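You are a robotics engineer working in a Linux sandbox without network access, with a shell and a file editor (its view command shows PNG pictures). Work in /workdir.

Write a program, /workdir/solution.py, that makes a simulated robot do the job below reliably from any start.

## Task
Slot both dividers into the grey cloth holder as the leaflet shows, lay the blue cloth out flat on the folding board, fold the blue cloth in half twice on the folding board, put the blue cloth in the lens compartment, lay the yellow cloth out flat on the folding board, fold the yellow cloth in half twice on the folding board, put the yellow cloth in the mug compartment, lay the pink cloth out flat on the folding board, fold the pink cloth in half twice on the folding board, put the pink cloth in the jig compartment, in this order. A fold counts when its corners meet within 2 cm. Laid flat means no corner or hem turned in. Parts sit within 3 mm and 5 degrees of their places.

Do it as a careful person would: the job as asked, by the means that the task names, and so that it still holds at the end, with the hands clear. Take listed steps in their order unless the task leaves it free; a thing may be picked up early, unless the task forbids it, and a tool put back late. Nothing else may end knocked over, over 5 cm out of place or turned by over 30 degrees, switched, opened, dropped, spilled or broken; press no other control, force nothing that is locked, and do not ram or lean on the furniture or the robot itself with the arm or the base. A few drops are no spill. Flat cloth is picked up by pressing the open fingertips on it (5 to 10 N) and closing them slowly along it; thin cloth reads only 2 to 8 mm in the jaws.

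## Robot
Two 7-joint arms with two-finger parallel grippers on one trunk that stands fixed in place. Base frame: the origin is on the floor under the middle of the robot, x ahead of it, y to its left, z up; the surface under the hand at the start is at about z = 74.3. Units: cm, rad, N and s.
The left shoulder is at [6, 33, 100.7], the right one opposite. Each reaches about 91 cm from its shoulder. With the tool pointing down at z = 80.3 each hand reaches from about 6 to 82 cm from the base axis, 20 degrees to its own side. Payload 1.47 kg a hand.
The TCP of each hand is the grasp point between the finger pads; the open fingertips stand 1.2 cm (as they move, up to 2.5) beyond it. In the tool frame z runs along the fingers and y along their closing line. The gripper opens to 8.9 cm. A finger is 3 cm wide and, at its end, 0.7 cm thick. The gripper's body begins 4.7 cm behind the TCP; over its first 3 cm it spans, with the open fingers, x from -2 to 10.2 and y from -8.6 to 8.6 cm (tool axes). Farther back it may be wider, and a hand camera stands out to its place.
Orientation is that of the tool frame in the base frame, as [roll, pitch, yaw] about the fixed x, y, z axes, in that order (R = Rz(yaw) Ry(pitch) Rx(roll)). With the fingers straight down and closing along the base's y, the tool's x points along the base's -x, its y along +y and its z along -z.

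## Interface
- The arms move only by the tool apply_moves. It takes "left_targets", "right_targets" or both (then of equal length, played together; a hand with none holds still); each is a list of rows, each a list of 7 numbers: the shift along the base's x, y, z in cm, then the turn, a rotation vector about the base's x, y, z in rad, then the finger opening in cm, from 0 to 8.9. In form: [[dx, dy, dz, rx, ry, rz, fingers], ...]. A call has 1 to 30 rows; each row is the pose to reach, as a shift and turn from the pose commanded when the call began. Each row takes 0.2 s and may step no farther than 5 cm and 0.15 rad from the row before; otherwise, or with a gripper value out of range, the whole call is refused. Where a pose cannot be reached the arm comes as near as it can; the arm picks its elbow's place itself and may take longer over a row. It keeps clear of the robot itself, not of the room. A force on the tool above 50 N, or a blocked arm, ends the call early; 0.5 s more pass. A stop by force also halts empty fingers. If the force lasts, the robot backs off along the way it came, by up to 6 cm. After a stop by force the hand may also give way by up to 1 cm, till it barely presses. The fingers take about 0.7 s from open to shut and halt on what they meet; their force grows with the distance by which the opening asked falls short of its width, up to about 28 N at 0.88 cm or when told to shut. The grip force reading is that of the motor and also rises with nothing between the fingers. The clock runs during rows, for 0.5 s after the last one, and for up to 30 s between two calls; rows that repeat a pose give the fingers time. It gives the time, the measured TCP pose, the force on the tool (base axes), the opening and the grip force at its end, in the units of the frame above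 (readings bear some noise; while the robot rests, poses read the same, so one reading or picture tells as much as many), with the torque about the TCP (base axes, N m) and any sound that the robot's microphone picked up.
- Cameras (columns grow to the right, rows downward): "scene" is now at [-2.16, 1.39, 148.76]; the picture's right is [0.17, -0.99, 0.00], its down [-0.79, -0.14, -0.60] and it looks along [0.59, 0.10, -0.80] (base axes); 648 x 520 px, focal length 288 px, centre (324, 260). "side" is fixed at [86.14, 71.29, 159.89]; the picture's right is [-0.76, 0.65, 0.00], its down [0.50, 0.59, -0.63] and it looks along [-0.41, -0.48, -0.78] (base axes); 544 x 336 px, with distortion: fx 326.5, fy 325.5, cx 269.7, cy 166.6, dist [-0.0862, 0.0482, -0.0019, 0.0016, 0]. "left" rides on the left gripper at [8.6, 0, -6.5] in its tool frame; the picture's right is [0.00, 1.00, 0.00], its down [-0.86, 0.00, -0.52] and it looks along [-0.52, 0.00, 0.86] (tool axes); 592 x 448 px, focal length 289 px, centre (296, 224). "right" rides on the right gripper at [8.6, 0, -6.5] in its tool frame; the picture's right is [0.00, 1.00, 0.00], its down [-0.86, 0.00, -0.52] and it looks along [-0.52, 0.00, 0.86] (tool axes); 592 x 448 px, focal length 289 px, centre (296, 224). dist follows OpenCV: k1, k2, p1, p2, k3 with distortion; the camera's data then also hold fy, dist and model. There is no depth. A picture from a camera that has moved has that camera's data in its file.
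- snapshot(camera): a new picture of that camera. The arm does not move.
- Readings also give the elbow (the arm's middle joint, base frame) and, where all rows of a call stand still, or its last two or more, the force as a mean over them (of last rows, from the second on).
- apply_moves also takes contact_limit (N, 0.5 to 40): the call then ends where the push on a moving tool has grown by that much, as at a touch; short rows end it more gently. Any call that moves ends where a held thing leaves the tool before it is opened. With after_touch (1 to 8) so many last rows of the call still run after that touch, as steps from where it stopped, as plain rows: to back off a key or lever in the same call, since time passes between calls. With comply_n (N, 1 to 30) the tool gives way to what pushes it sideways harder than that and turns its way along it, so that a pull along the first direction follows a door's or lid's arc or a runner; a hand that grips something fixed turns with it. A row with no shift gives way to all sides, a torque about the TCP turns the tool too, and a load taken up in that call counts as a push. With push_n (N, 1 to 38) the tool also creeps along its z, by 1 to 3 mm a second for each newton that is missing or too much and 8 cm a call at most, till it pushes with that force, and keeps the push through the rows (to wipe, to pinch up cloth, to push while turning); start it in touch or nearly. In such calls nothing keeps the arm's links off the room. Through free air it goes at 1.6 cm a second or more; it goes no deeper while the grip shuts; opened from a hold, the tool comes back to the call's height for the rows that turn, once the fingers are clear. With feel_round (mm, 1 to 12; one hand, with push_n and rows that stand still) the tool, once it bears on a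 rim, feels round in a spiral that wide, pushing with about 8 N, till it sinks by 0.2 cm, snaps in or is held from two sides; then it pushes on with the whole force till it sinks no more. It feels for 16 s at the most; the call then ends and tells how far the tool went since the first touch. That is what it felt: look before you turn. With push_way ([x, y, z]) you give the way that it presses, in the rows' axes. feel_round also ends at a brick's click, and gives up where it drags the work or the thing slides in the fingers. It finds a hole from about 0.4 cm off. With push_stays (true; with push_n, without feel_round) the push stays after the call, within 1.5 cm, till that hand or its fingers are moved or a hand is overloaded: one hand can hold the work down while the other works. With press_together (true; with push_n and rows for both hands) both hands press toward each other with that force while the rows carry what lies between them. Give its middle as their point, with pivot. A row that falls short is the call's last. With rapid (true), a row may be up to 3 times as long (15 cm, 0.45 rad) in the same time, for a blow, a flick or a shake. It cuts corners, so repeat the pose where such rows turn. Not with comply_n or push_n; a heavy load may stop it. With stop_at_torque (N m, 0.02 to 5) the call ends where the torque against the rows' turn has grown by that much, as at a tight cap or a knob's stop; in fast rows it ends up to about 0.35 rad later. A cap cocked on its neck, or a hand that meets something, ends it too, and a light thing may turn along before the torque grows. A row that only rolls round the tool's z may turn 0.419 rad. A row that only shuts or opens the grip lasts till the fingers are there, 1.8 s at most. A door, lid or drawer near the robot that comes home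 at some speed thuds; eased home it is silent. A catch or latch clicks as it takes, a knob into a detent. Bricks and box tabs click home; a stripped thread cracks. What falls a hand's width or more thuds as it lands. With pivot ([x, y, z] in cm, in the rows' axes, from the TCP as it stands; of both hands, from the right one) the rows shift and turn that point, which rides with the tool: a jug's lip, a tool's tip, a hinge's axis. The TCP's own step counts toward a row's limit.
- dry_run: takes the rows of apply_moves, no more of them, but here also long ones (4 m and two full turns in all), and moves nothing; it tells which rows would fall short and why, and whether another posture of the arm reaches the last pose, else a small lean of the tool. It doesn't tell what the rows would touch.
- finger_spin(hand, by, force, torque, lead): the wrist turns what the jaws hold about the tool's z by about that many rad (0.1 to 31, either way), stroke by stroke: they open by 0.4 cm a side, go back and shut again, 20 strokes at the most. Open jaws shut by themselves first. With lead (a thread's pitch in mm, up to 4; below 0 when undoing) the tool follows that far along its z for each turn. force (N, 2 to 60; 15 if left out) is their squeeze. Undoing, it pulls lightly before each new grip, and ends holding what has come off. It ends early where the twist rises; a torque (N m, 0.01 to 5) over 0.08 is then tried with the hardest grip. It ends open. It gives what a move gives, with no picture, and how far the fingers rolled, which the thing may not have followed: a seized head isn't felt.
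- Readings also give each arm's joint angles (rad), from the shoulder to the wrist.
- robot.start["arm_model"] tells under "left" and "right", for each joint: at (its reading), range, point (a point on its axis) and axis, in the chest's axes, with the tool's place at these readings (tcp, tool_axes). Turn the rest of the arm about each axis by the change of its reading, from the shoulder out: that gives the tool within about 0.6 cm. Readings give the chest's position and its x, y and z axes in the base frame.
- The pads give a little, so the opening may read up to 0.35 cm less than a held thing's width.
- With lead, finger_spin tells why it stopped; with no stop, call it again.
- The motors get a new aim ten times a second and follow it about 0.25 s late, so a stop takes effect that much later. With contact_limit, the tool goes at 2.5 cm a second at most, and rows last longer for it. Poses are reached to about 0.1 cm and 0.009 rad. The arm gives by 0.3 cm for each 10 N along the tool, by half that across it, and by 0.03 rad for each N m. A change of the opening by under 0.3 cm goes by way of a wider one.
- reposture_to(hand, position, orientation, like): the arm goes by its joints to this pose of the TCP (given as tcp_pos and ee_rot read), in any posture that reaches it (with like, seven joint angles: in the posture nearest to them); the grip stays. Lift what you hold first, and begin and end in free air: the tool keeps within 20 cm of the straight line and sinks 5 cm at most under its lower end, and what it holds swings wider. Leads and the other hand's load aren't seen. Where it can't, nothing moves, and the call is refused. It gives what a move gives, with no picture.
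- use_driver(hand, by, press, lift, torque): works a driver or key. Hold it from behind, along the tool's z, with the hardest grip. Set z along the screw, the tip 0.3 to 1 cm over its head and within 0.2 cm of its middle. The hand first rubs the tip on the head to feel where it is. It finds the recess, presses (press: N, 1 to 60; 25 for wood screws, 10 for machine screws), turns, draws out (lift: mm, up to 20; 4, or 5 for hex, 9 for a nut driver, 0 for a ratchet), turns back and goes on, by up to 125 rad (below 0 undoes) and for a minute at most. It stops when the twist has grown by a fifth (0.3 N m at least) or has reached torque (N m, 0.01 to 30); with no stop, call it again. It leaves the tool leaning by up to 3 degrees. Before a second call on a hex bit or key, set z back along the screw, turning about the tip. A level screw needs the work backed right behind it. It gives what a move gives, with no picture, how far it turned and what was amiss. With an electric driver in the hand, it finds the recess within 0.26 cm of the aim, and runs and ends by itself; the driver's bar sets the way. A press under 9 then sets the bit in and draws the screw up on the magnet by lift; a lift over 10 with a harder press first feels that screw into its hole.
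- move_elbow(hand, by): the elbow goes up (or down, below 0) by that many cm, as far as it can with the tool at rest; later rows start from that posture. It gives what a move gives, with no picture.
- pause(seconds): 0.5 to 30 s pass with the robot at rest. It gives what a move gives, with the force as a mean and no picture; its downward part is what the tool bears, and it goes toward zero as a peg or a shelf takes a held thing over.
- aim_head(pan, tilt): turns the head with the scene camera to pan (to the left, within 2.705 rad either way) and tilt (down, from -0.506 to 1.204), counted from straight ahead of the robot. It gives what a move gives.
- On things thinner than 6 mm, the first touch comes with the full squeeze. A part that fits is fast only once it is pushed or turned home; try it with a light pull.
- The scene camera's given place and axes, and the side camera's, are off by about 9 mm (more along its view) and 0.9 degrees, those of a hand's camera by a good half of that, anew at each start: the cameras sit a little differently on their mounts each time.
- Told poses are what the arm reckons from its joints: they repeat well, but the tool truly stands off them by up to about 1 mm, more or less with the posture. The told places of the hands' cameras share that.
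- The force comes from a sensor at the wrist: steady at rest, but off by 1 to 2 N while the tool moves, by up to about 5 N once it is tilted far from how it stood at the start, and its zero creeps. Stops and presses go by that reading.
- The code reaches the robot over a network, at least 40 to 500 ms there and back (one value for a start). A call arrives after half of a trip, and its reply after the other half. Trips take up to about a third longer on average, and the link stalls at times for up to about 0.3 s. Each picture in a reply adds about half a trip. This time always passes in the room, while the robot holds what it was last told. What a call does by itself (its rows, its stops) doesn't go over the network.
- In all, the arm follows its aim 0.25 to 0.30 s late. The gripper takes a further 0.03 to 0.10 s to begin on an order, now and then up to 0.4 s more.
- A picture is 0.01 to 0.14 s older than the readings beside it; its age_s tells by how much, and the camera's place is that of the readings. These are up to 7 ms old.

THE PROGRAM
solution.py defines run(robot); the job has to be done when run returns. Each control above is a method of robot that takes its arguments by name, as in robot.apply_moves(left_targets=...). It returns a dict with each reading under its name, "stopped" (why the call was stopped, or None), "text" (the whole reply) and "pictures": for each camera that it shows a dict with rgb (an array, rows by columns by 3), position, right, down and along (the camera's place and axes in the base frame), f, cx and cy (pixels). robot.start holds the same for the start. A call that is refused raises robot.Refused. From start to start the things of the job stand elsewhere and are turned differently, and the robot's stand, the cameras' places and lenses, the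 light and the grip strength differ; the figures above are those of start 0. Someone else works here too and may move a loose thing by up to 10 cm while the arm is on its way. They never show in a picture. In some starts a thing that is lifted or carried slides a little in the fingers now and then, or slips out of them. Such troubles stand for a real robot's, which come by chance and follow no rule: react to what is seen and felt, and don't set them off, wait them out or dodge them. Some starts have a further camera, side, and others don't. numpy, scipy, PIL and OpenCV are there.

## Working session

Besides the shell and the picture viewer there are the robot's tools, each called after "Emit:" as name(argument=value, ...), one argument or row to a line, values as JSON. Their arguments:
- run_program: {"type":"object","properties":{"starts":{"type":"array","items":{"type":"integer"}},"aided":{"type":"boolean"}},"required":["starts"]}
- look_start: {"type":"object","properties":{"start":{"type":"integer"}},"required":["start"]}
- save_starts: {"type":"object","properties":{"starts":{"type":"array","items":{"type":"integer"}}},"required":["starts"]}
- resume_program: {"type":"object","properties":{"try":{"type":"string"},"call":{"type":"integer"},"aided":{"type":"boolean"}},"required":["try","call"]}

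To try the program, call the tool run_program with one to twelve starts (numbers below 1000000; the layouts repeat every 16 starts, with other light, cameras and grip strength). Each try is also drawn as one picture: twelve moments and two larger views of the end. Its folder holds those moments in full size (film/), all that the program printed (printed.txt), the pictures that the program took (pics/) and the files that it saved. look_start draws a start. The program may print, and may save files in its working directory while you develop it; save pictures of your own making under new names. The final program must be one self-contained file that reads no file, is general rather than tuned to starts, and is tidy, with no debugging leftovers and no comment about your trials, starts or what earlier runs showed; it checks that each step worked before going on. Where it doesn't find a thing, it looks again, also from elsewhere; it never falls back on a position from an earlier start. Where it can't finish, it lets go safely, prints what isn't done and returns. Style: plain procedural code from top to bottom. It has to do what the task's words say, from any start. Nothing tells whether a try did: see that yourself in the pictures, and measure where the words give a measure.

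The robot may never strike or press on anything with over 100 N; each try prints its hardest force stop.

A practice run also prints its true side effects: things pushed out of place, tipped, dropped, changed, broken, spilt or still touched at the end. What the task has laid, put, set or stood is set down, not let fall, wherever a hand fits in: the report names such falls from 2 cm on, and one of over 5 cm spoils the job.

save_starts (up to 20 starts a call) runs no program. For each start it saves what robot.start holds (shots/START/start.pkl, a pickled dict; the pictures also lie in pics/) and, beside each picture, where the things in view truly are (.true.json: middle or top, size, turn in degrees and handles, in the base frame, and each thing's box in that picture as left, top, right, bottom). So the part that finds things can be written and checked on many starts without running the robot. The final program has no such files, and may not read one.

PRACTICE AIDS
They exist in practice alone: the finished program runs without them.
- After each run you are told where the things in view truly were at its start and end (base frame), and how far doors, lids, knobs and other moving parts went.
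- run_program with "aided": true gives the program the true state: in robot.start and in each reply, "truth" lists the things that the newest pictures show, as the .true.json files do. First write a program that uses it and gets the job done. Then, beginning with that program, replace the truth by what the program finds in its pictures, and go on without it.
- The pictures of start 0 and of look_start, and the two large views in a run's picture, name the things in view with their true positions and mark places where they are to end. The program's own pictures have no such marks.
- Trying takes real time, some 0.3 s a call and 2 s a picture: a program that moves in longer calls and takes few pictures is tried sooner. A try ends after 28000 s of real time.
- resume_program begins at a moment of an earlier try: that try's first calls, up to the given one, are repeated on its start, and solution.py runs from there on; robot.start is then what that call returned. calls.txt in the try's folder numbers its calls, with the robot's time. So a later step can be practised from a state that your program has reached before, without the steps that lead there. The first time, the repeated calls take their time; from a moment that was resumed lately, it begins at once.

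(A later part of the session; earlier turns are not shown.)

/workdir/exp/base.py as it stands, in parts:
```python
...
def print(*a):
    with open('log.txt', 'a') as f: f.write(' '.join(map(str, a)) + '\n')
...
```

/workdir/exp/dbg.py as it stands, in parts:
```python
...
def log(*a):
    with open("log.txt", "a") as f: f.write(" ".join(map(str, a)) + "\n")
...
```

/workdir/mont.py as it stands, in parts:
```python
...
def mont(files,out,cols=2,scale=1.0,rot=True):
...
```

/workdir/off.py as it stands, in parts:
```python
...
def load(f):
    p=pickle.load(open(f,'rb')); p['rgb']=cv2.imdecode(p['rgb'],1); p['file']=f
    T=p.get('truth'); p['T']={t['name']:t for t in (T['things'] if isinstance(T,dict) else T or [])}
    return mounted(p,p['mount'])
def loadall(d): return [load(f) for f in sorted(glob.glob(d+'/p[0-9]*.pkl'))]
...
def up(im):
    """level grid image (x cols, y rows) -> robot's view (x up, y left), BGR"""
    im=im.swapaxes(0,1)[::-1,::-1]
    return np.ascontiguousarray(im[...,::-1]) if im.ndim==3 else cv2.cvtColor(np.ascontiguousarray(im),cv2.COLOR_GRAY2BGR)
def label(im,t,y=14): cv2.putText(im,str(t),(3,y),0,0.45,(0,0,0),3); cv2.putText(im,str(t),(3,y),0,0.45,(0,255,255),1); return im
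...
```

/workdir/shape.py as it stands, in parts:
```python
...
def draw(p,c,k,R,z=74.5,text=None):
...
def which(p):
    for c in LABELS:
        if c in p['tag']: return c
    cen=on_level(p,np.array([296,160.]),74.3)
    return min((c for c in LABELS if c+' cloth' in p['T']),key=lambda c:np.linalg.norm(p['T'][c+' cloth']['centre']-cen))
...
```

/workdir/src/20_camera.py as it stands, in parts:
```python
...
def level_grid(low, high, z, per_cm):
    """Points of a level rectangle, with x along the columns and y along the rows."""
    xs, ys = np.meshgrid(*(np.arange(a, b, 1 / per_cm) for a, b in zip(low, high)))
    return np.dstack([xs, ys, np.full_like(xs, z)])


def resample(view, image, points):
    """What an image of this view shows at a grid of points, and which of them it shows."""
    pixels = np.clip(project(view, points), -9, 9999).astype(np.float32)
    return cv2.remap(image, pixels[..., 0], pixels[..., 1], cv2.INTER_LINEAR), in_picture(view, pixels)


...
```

Emit:
run_program(
  starts=[0,1,6,7,10,13],
  aided=true,
)

```text
start 0: the program ran to its end; ended at 1038 s after 467 calls; force stops 0; side effects: none; picture: runs/016_start0/film.png
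truly, at the start (base frame, cm): green divider middle [69.0, 13.5, 76.6], turned -90.0 degrees; orange divider middle [73.0, 13.5, 76.6], turned -90.0 degrees; blue cloth middle [42.8, 45.5, 75.4], its own corners [[47.9, 37.5, 75.8], [54.5, 53.0, 74.2], [35.3, 55.5, 74.1], [33.3, 38.0, 74.4]], 47% lying open; folding board top [50.0, 13.5, 74.3], turned 90.0 degrees; lens compartment top [43.9, -14.9, 74.4], turned 90.0 degrees; yellow cloth middle [54.8, 43.5, 75.5], its own corners [[49.5, 34.4, 74.1], [58.7, 34.6, 74.1], [60.0, 50.8, 74.1], [49.6, 49.2, 74.1]], 31% lying open; mug compartment top [43.9, -32.1, 74.4], turned 90.0 degrees; pink cloth middle [71.1, 47.4, 75.2], its own corners [[81.6, 38.5, 74.7], [78.9, 58.6, 74.1], [64.4, 56.0, 74.1], [61.1, 38.3, 74.1]], 51% lying open; jig compartment top [61.1, -14.9, 74.4], turned 90.0 degrees
truly, at the end (base frame, cm): green divider middle [69.0, 13.5, 76.6], turned -90.0 degrees; orange divider middle [73.0, 13.5, 76.6], turned -90.0 degrees; blue cloth middle [43.9, -16.0, 75.3], its own corners [[38.6, -8.2, 74.8], [37.7, -10.3, 74.5], [39.5, -10.2, 75.2], [42.3, -9.1, 75.4]], 26% lying open; folding board top [50.0, 13.5, 74.3], turned 90.0 degrees; lens compartment top [43.9, -14.9, 74.4], turned 90.0 degrees; yellow cloth middle [54.5, 41.8, 75.4], its own corners [[52.0, 31.2, 74.1], [60.2, 34.1, 74.1], [59.5, 51.8, 74.1], [47.4, 44.1, 74.2]], 36% lying open; mug compartment top [43.9, -32.1, 74.4], turned 90.0 degrees; pink cloth middle [71.1, 47.4, 75.2], its own corners [[81.6, 38.5, 74.7], [78.9, 58.6, 74.1], [64.4, 56.0, 74.1], [61.1, 38.3, 74.1]], 51% lying open; jig compartment top [61.1, -14.9, 74.4], turned 90.0 degrees

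start 1: the program ran to its end; ended at 843 s after 396 calls; force stops 0; side effects: none; picture: runs/016_start1/film.png
truly, at the start (base frame, cm): green divider middle [69.0, -1.5, 76.6], turned -90.0 degrees; orange divider middle [77.2, 0.7, 76.2], turned -89.0 degrees; blue cloth middle [42.3, 26.6, 75.4], its own corners [[49.4, 18.3, 74.1], [53.6, 33.0, 77.0], [33.2, 36.2, 74.1], [31.7, 15.2, 74.2]], 53% lying open; folding board top [50.0, -1.5, 74.3], turned 90.0 degrees; lens compartment top [43.9, -29.9, 74.4], turned 90.0 degrees; yellow cloth middle [54.8, 28.6, 75.5], its own corners [[49.1, 19.6, 74.1], [58.7, 19.6, 74.1], [60.0, 35.8, 74.1], [49.7, 34.2, 74.1]], 31% lying open; mug compartment top [43.9, -47.1, 74.4], turned 90.0 degrees; pink cloth middle [73.4, 33.4, 74.1], its own corners [[85.0, 18.2, 74.1], [88.5, 44.0, 74.2], [62.5, 47.7, 74.1], [59.8, 22.5, 76.7]], 100% lying open; jig compartment top [61.1, -29.9, 74.4], turned 90.0 degrees
truly, at the end (base frame, cm): green divider middle [69.0, -1.5, 76.6], turned -90.0 degrees; orange divider middle [77.2, 0.7, 76.2], turned -89.0 degrees; blue cloth middle [49.9, 0.0, 74.5], its own corners [[61.6, -14.6, 75.1], [62.9, 10.9, 74.6], [39.0, 13.7, 75.5], [37.8, -10.3, 76.1]], 99% lying open; folding board top [50.0, -1.5, 74.3], turned 90.0 degrees; lens compartment top [43.9, -29.9, 74.4], turned 90.0 degrees; yellow cloth middle [54.6, 27.2, 75.3], its own corners [[53.9, 16.7, 74.1], [59.9, 19.3, 74.1], [60.0, 35.9, 74.1], [47.9, 31.0, 74.3]], 34% lying open; mug compartment top [43.9, -47.1, 74.4], turned 90.0 degrees; pink cloth middle [73.4, 33.4, 74.1], its own corners [[85.0, 18.2, 74.1], [88.5, 44.0, 74.2], [62.5, 47.8, 74.1], [60.3, 22.6, 77.3]], 100% lying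 open; jig compartment top [61.1, -29.9, 74.4], turned 90.0 degrees; leaflet middle [90.1, -2.8, 87.3], turned -87.0 degrees

start 6: the program ran to its end; ended at 1580 s after 651 calls; force stops 0; side effects: none; picture: runs/016_start6/film.png
truly, at the start (base frame, cm): green divider middle [69.0, 3.5, 76.6], turned -90.0 degrees; orange divider middle [73.0, 3.5, 76.6], turned -90.0 degrees; blue cloth middle [42.0, 37.3, 75.3], its own corners [[48.7, 29.5, 74.1], [53.2, 46.7, 74.4], [34.3, 47.0, 76.3], [33.0, 29.3, 74.4]], 50% lying open; folding board top [50.0, 3.5, 74.3], turned 90.0 degrees; lens compartment top [43.9, -24.9, 74.4], turned 90.0 degrees; yellow cloth middle [54.8, 33.5, 75.5], its own corners [[49.1, 24.5, 74.1], [58.7, 24.6, 74.1], [60.0, 40.8, 74.1], [49.6, 39.2, 74.1]], 31% lying open; mug compartment top [43.9, -42.1, 74.4], turned 90.0 degrees; pink cloth middle [73.8, 37.6, 75.2], its own corners [[82.4, 28.5, 74.1], [82.2, 48.0, 74.1], [66.2, 46.8, 74.1], [63.6, 29.1, 74.1]], 50% lying open; jig compartment top [61.1, -24.9, 74.4], turned 90.0 degrees
truly, at the end (base frame, cm): green divider middle [69.0, 3.5, 76.6], turned -90.0 degrees; orange divider middle [73.0, 3.5, 76.6], turned -90.0 degrees; blue cloth middle [54.4, -7.3, 75.6], its own corners [[48.8, -10.3, 74.5], [54.7, -0.4, 75.3], [51.6, -10.7, 77.3], [56.5, -2.1, 74.4]], 21% lying open; folding board top [50.0, 3.5, 74.3], turned 90.0 degrees; lens compartment top [43.9, -24.9, 74.4], turned 90.0 degrees; yellow cloth middle [49.7, 3.5, 75.1], its own corners [[61.1, -9.5, 75.1], [62.0, 14.2, 75.6], [38.1, 16.2, 75.6], [39.3, -8.6, 74.4]], 92% lying open; mug compartment top [43.9, -42.1, 74.4], turned 90.0 degrees; pink cloth middle [73.8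, 37.6, 75.2], its own corners [[82.4, 28.5, 74.1], [82.2, 48.0, 74.1], [66.2, 46.8, 74.1], [64.0, 28.3, 74.1]], 50% lying open; jig compartment top [61.1, -24.9, 74.4], turned 90.0 degrees

start 7: the program ran to its end; ended at 1116 s after 394 calls; force stops 0; side effects: none; picture: runs/016_start7/film.png
truly, at the start (base frame, cm): green divider middle [64.0, -1.5, 76.6], turned -90.0 degrees; orange divider middle [68.0, -1.5, 76.6], turned -90.0 degrees; blue cloth middle [37.6, 30.0, 75.6], its own corners [[44.1, 23.2, 76.3], [49.0, 38.5, 75.2], [30.2, 40.3, 75.3], [28.9, 19.4, 74.8]], 44% lying open; folding board top [45.0, -1.5, 74.3], turned 90.0 degrees; lens compartment top [38.9, -29.9, 74.4], turned 90.0 degrees; yellow cloth middle [49.8, 28.5, 75.5], its own corners [[44.1, 19.5, 74.1], [53.7, 19.6, 74.1], [55.0, 35.8, 74.1], [44.6, 34.2, 74.1]], 31% lying open; mug compartment top [38.9, -47.1, 74.4], turned 90.0 degrees; pink cloth middle [67.1, 31.9, 75.2], its own corners [[75.2, 23.7, 74.6], [74.8, 41.8, 74.1], [57.6, 40.5, 74.1], [57.9, 22.5, 74.1]], 47% lying open; jig compartment top [56.1, -29.9, 74.4], turned 90.0 degrees
truly, at the end (base frame, cm): green divider middle [64.0, -1.5, 76.6], turned -90.0 degrees; orange divider middle [68.0, -1.5, 76.6], turned -90.0 degrees; blue cloth middle [43.5, -0.8, 75.4], its own corners [[45.4, -17.4, 76.5], [54.6, 2.6, 74.4], [41.6, 12.6, 74.4], [44.8, 3.5, 74.4]], 52% lying open; folding board top [45.0, -1.5, 74.3], turned 90.0 degrees; lens compartment top [38.9, -29.9, 74.4], turned 90.0 degrees; yellow cloth middle [48.5, -18.1, 76.0], its own corners [[39.2, -20.8, 74.6], [43.2, -18.3, 74.9], [49.6, -12.0, 74.6], [44.7, -20.8, 78.7]], 19% lying open; mug compartment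 top [38.9, -47.1, 74.4], turned 90.0 degrees; pink cloth middle [67.1, 31.8, 75.2], its own corners [[75.2, 23.7, 74.6], [74.8, 41.8, 74.1], [57.6, 40.5, 74.1], [58.6, 21.7, 74.1]], 48% lying open; jig compartment top [56.1, -29.9, 74.4], turned 90.0 degrees; leaflet middle [81.4, 4.9, 87.3], turned -89.0 degrees

start 10: the program ran to its end; ended at 726 s after 301 calls; force stops 0; side effects: none; picture: runs/016_start10/film.png
truly, at the start (base frame, cm): green divider middle [64.0, 3.5, 76.6], turned -90.0 degrees; orange divider middle [70.3, 3.2, 76.2], turned -91.0 degrees; blue cloth middle [38.0, 36.1, 75.3], its own corners [[45.8, 27.2, 76.0], [50.5, 44.4, 74.7], [31.5, 46.6, 74.1], [31.0, 23.9, 74.8]], 52% lying open; folding board top [45.0, 3.5, 74.3], turned 90.0 degrees; lens compartment top [38.9, -24.9, 74.4], turned 90.0 degrees; yellow cloth middle [49.8, 33.5, 75.5], its own corners [[44.0, 24.5, 74.1], [53.7, 24.6, 74.1], [55.0, 40.8, 74.1], [44.6, 39.2, 74.1]], 31% lying open; mug compartment top [38.9, -42.1, 74.4], turned 90.0 degrees; pink cloth middle [65.1, 35.2, 75.3], its own corners [[73.9, 25.0, 74.1], [73.3, 45.8, 74.1], [57.2, 44.5, 74.1], [55.6, 27.6, 74.1]], 50% lying open; jig compartment top [56.1, -24.9, 74.4], turned 90.0 degrees
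truly, at the end (base frame, cm): green divider middle [64.0, 3.5, 76.6], turned -90.0 degrees; orange divider middle [70.3, 3.2, 76.2], turned -91.0 degrees; blue cloth middle [43.0, 3.0, 75.3], its own corners [[43.7, -14.7, 74.4], [58.6, 5.6, 75.1], [38.3, 18.9, 74.4], [30.9, 1.3, 75.9]], 74% lying open; folding board top [45.0, 3.5, 74.3], turned 90.0 degrees; lens compartment top [38.9, -24.9, 74.4], turned 90.0 degrees; yellow cloth middle [40.4, -6.4, 75.0], its own corners [[36.2, 7.6, 74.4], [32.5, -12.0, 74.5], [49.6, -10.7, 75.6], [37.4, -14.1, 74.3]], 41% lying open; mug compartment top [38.9, -42.1, 74.4], turned 90.0 degrees; pink cloth middle [65.0, 35.1, 75.2], its own corners [[73.9, 25.0, 74.1], [73.3, 45.8, 74.1], [57.2, 44.6, 74.1], [54.9, 26.1, 74.1]], 52% lying open; jig compartment top [56.1, -24.9, 74.4], turned 90.0 degrees; leaflet middle [82.4, 2.2, 87.3], turned -89.0 degrees

start 13: the program ran to its end; ended at 1102 s after 424 calls; force stops 0; side effects: none; picture: runs/016_start13/film.png
truly, at the start (base frame, cm): green divider middle [59.0, -31.5, 76.6], turned -90.0 degrees; orange divider middle [63.0, -31.5, 76.6], turned -90.0 degrees; blue cloth middle [34.0, 3.1, 75.6], its own corners [[41.7, -4.7, 76.8], [45.8, 12.1, 74.1], [25.0, 10.7, 75.1], [26.9, -10.1, 74.3]], 52% lying open; folding board top [40.0, -31.5, 74.3], turned 90.0 degrees; lens compartment top [33.9, -59.9, 74.4], turned 90.0 degrees; yellow cloth middle [44.8, -1.5, 75.5], its own corners [[39.0, -10.4, 74.1], [48.7, -10.4, 74.1], [50.0, 5.8, 74.1], [39.6, 4.2, 74.1]], 31% lying open; mug compartment top [33.9, -77.1, 74.4], turned 90.0 degrees; pink cloth middle [60.9, 2.4, 75.3], its own corners [[67.2, -5.4, 75.4], [72.3, 10.6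, 74.1], [51.2, 9.8, 74.4], [50.9, -7.6, 74.1]], 48% lying open; jig compartment top [51.1, -59.9, 74.4], turned 90.0 degrees; leaflet middle [79.0, -22.8, 87.3], turned -83.0 degrees
truly, at the end (base frame, cm): green divider middle [59.0, -31.5, 76.6], turned -90.0 degrees; orange divider middle [63.0, -31.5, 76.6], turned -90.0 degrees; blue cloth middle [40.2, -32.9, 74.6], its own corners [[28.0, -18.7, 75.1], [28.7, -42.7, 75.2], [51.7, -45.5, 74.4], [49.2, -23.9, 74.5]], 95% lying open; folding board top [40.0, -31.5, 74.3], turned 90.0 degrees; lens compartment top [33.9, -59.9, 74.4], turned 90.0 degrees; yellow cloth middle [44.5, -1.8, 75.3], its own corners [[42.1, -12.1, 74.1], [49.2, -10.7, 74.1], [50.0, 5.9, 74.1], [38.8, 3.5, 74.2]], 35% lying open; mug compartment top [33.9, -77.1, 74.4], turned 90.0 degrees; pink cloth middle [60.9, 2.4, 75.3], its own corners [[67.2, -5.4, 75.4], [72.3, 10.6, 74.1], [51.2, 9.8, 74.4], [50.9, -7.6, 74.1]], 48% lying open; jig compartment top [51.1, -59.9, 74.4], turned 90.0 degrees
```

```bash
cd /workdir && cat > seq.py <<'EOF'
import sys,glob,re
S={'fetch_cloth':'F','shake_out':'K','slide_cloth':'s','spread':'P','press_flat':'p','brush':'b'}
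for d in sorted(glob.glob(f'/workdir/runs/{int(sys.argv[1]):03d}_*'),key=lambda d:int(re.findall(r'start(\d+)',d)[0])):
    out=d.split('/')[-1]+': '
    for l in open(d+'/log.txt'):
        w=l.split()
        if not w: continue
        if '!!' in l:
            t=l.split('!!')[1]
            out+='['+w[0][1:]+('L' if 'left the tool' in t else 'F' if 'force on the tool' in t else 'M' if 'meet' in t else 'S' if 'stretched' in t else 'J' if 'joint' in t else 'B' if 'block' in t else 'T' if 'thud' in t else '?')+']'
        elif w[0][1:] in S: out+=S[w[0][1:]]+' '
        elif w[0] in('@take_edge','@still_there','@grab'):
            if w[-1]=='False': out+={'@take_edge':'x','@still_there':'m','@grab':'g'}[w[0]]
        elif w[0][0]=='@': out+='\n   '+l[1:].strip().replace(',','').replace("'",'')[:int(sys.argv[2]) if len(sys.argv)>2 else 140]+' '
    print(out)
EOF
python3 seq.py 16; python3 shape.py 016_start0,016_start1 L,F,S 9 4.4 20
```

```text
016_start0: 
   V blue 2.5 3.0 F s P s P P P P P P s P P P P s P P P P P P 
   R blue flat gap 36.3 [[11.7 12.7 0.9] [-13.1 11.4 0.1] [-12.3 -14.5 0.1] [11.9 -12.1 0.1]] 1.0 top 1.1 
   R blue fold1 gap 3.1 [[-12.2 11.0 1.2] [-12.8 10.8 0.1] [-13.1 -14.7 0.1] [-10.5 -13.5 1.2]] 0.53 top 1.4 
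   R blue fold2 gap 3.5 [[-12.8 9.4 0.9] [-13.5 9.2 0.1] [-12.7 7.6 1.3] [-10.4 8.5 1.6]] 0.27 top 4.0 
   R blue stowed gap 4.8 [[-11.4 -21.6 0.5] [-12.3 -23.7 0.2] [-10.5 -23.6 0.9] [-7.7 -22.5 1.1]] 0.26 top 3.8 
016_start1: 
   V blue 4.0 3.0 gF F s P P s s s s s P s s s P P P P P P P P P P 
   FAIL it would not lie flat 
016_start6: 
   V blue 1.5 2.6 gF F K K s K P s s s s s s s s s s s s s s s s s 
   FAIL it would not lie flat 
   V yellow 3 3.5 K K K K [332J][336J]K [345J][349J]K [358J][362J]K [372J][376J]K [379J]gK K s K K [443L]P P P P P P P P P P P 
   FAIL it would not lie flat 
016_start7: 
   V blue 3 3.5 gF F K K K K K K K K K K K K K K K K K K s K K K 
   FAIL it would not lie flat 
016_start10: 
   V blue 1.5 2.6 gF F s P s P s s s s s P P s s s P s s s s s s s 
   FAIL it would not lie flat 
016_start13: 
   V blue 4.0 3.0 F K K K K s [131L]P K K K K K K K K P s P P P P P P P 
   FAIL it would not lie flat 
52
```

View /workdir/view/a.png

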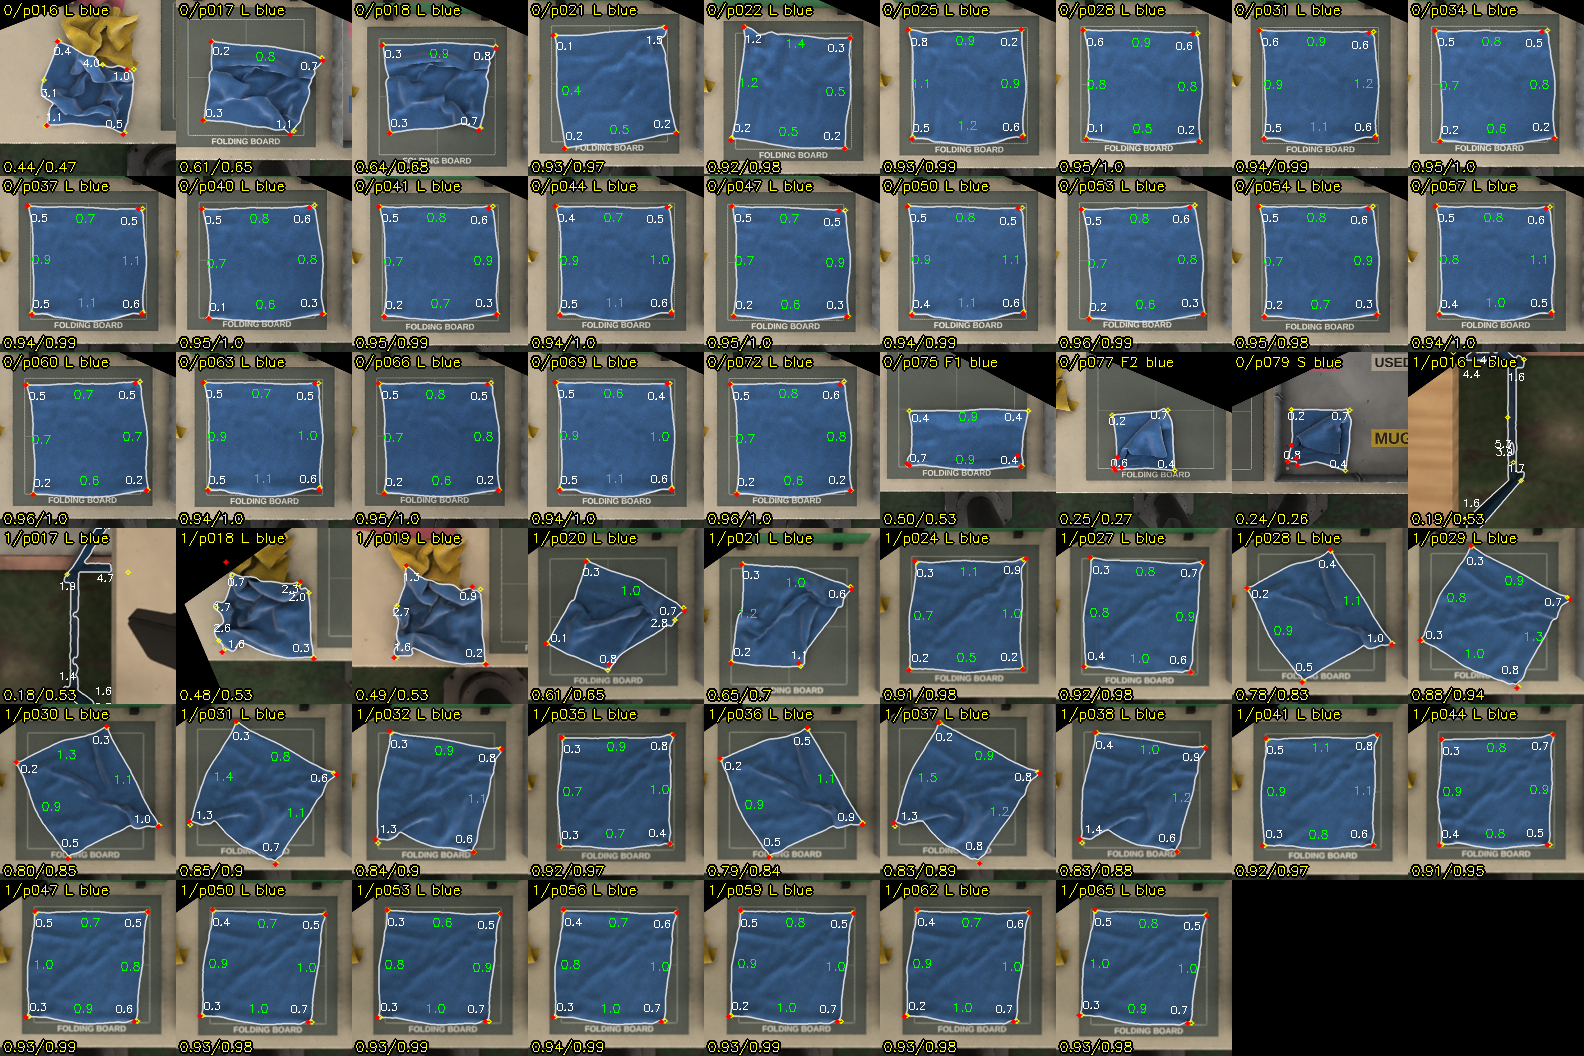

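```bash
cd /workdir && cat > /tmp/s.py <<'EOF'
import sys; sys.path.insert(0,'/workdir')
from shape import *
ims=[]
for s,sel in ((6,list(range(0,10))+list(range(24,39,2))),(7,range(0,9)),(10,range(0,9)),(13,range(0,18))):
    P=[p for p in loadall(f'/workdir/runs/016_start{s}') if p['tag'] and p['tag'][0]=='L' and p['camera']!='scene']
    for i in sel: ims.append(draw(P[i],which(P[i]),4.4,20))
mont(ims,'/workdir/view/a.png',9,1)
EOF
python3 /tmp/s.py
```

```text
(no output)
```

View /workdir/view/a.png

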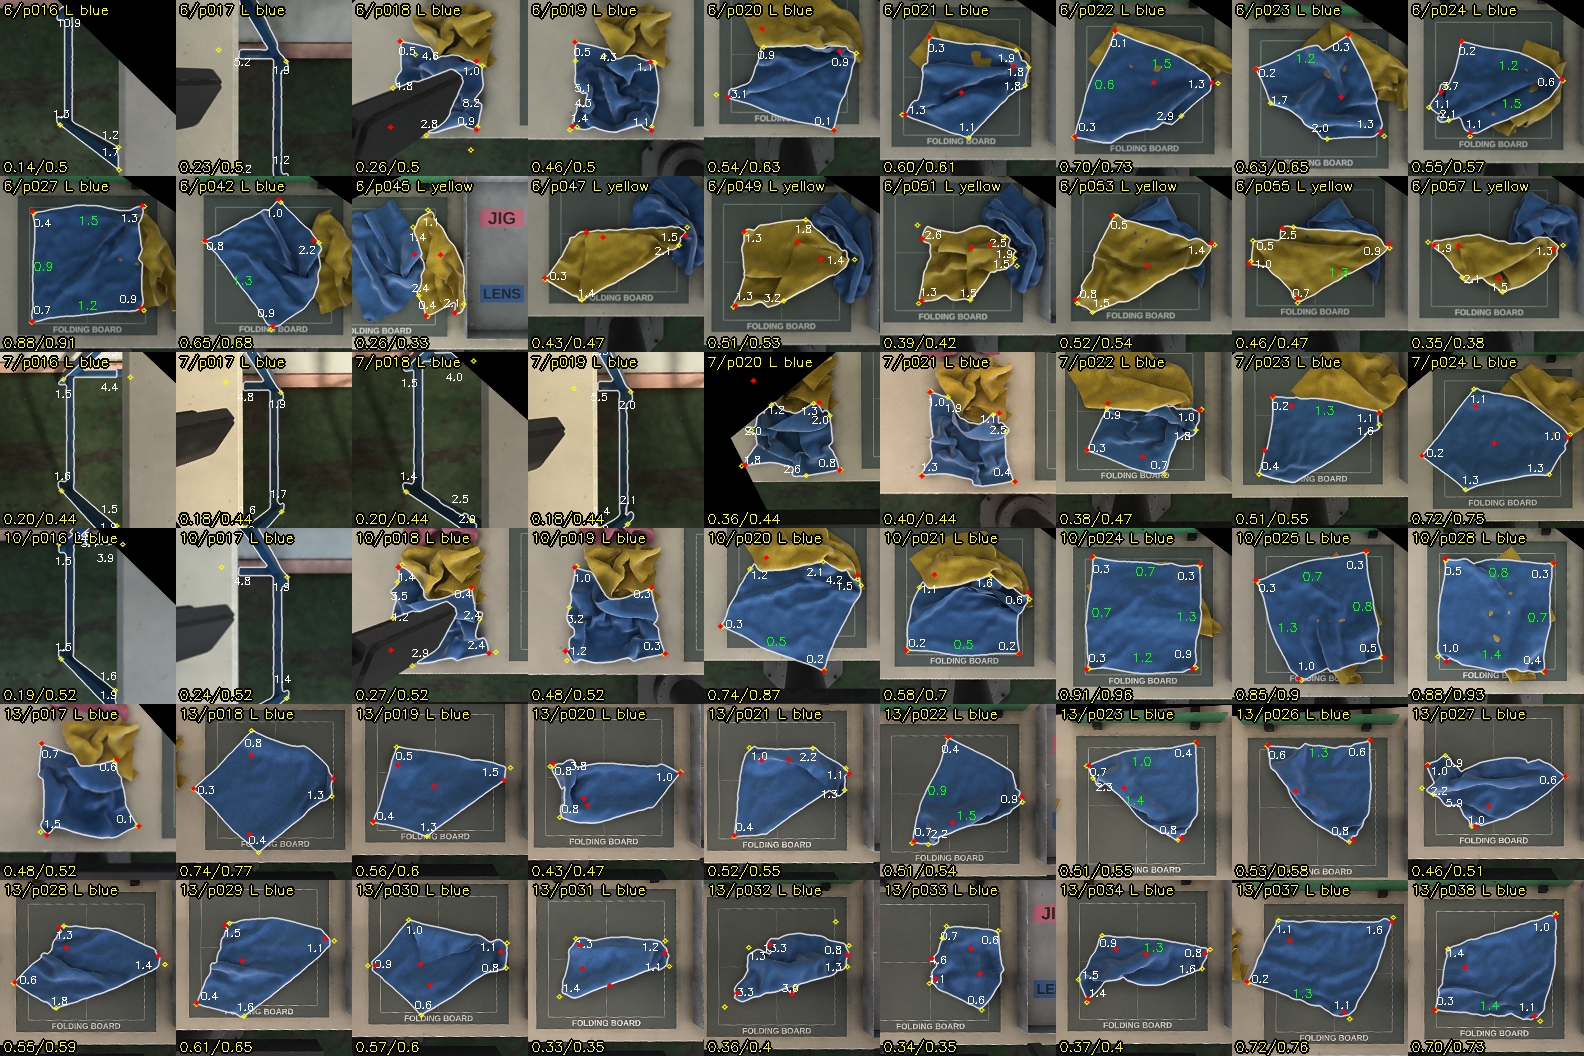

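```bash
cd /workdir
cat > /tmp/s.py <<'EOF'
import sys; sys.path.insert(0,'/workdir')
from shape import *
ims=[]
for f in ('016_start0/p075','016_start0/p077','015_start1/p008','015_start7/p008','015_start5/p012','015_start9/p012'):
    p=load(f'/workdir/runs/{f}.pkl'); c=np.array(p['T']['blue cloth']['centre'])
    im=up(resample(p,p['rgb'],level_grid(c[:2]-[10,15],c[:2]+[10,15],74.8,15))[0]); ims.append(label(np.clip(im*1.4,0,255).astype(np.uint8),f))
mont(ims,'/workdir/view/a.png',3,1)
EOF
python3 /tmp/s.py
```

```text
(no output)
```

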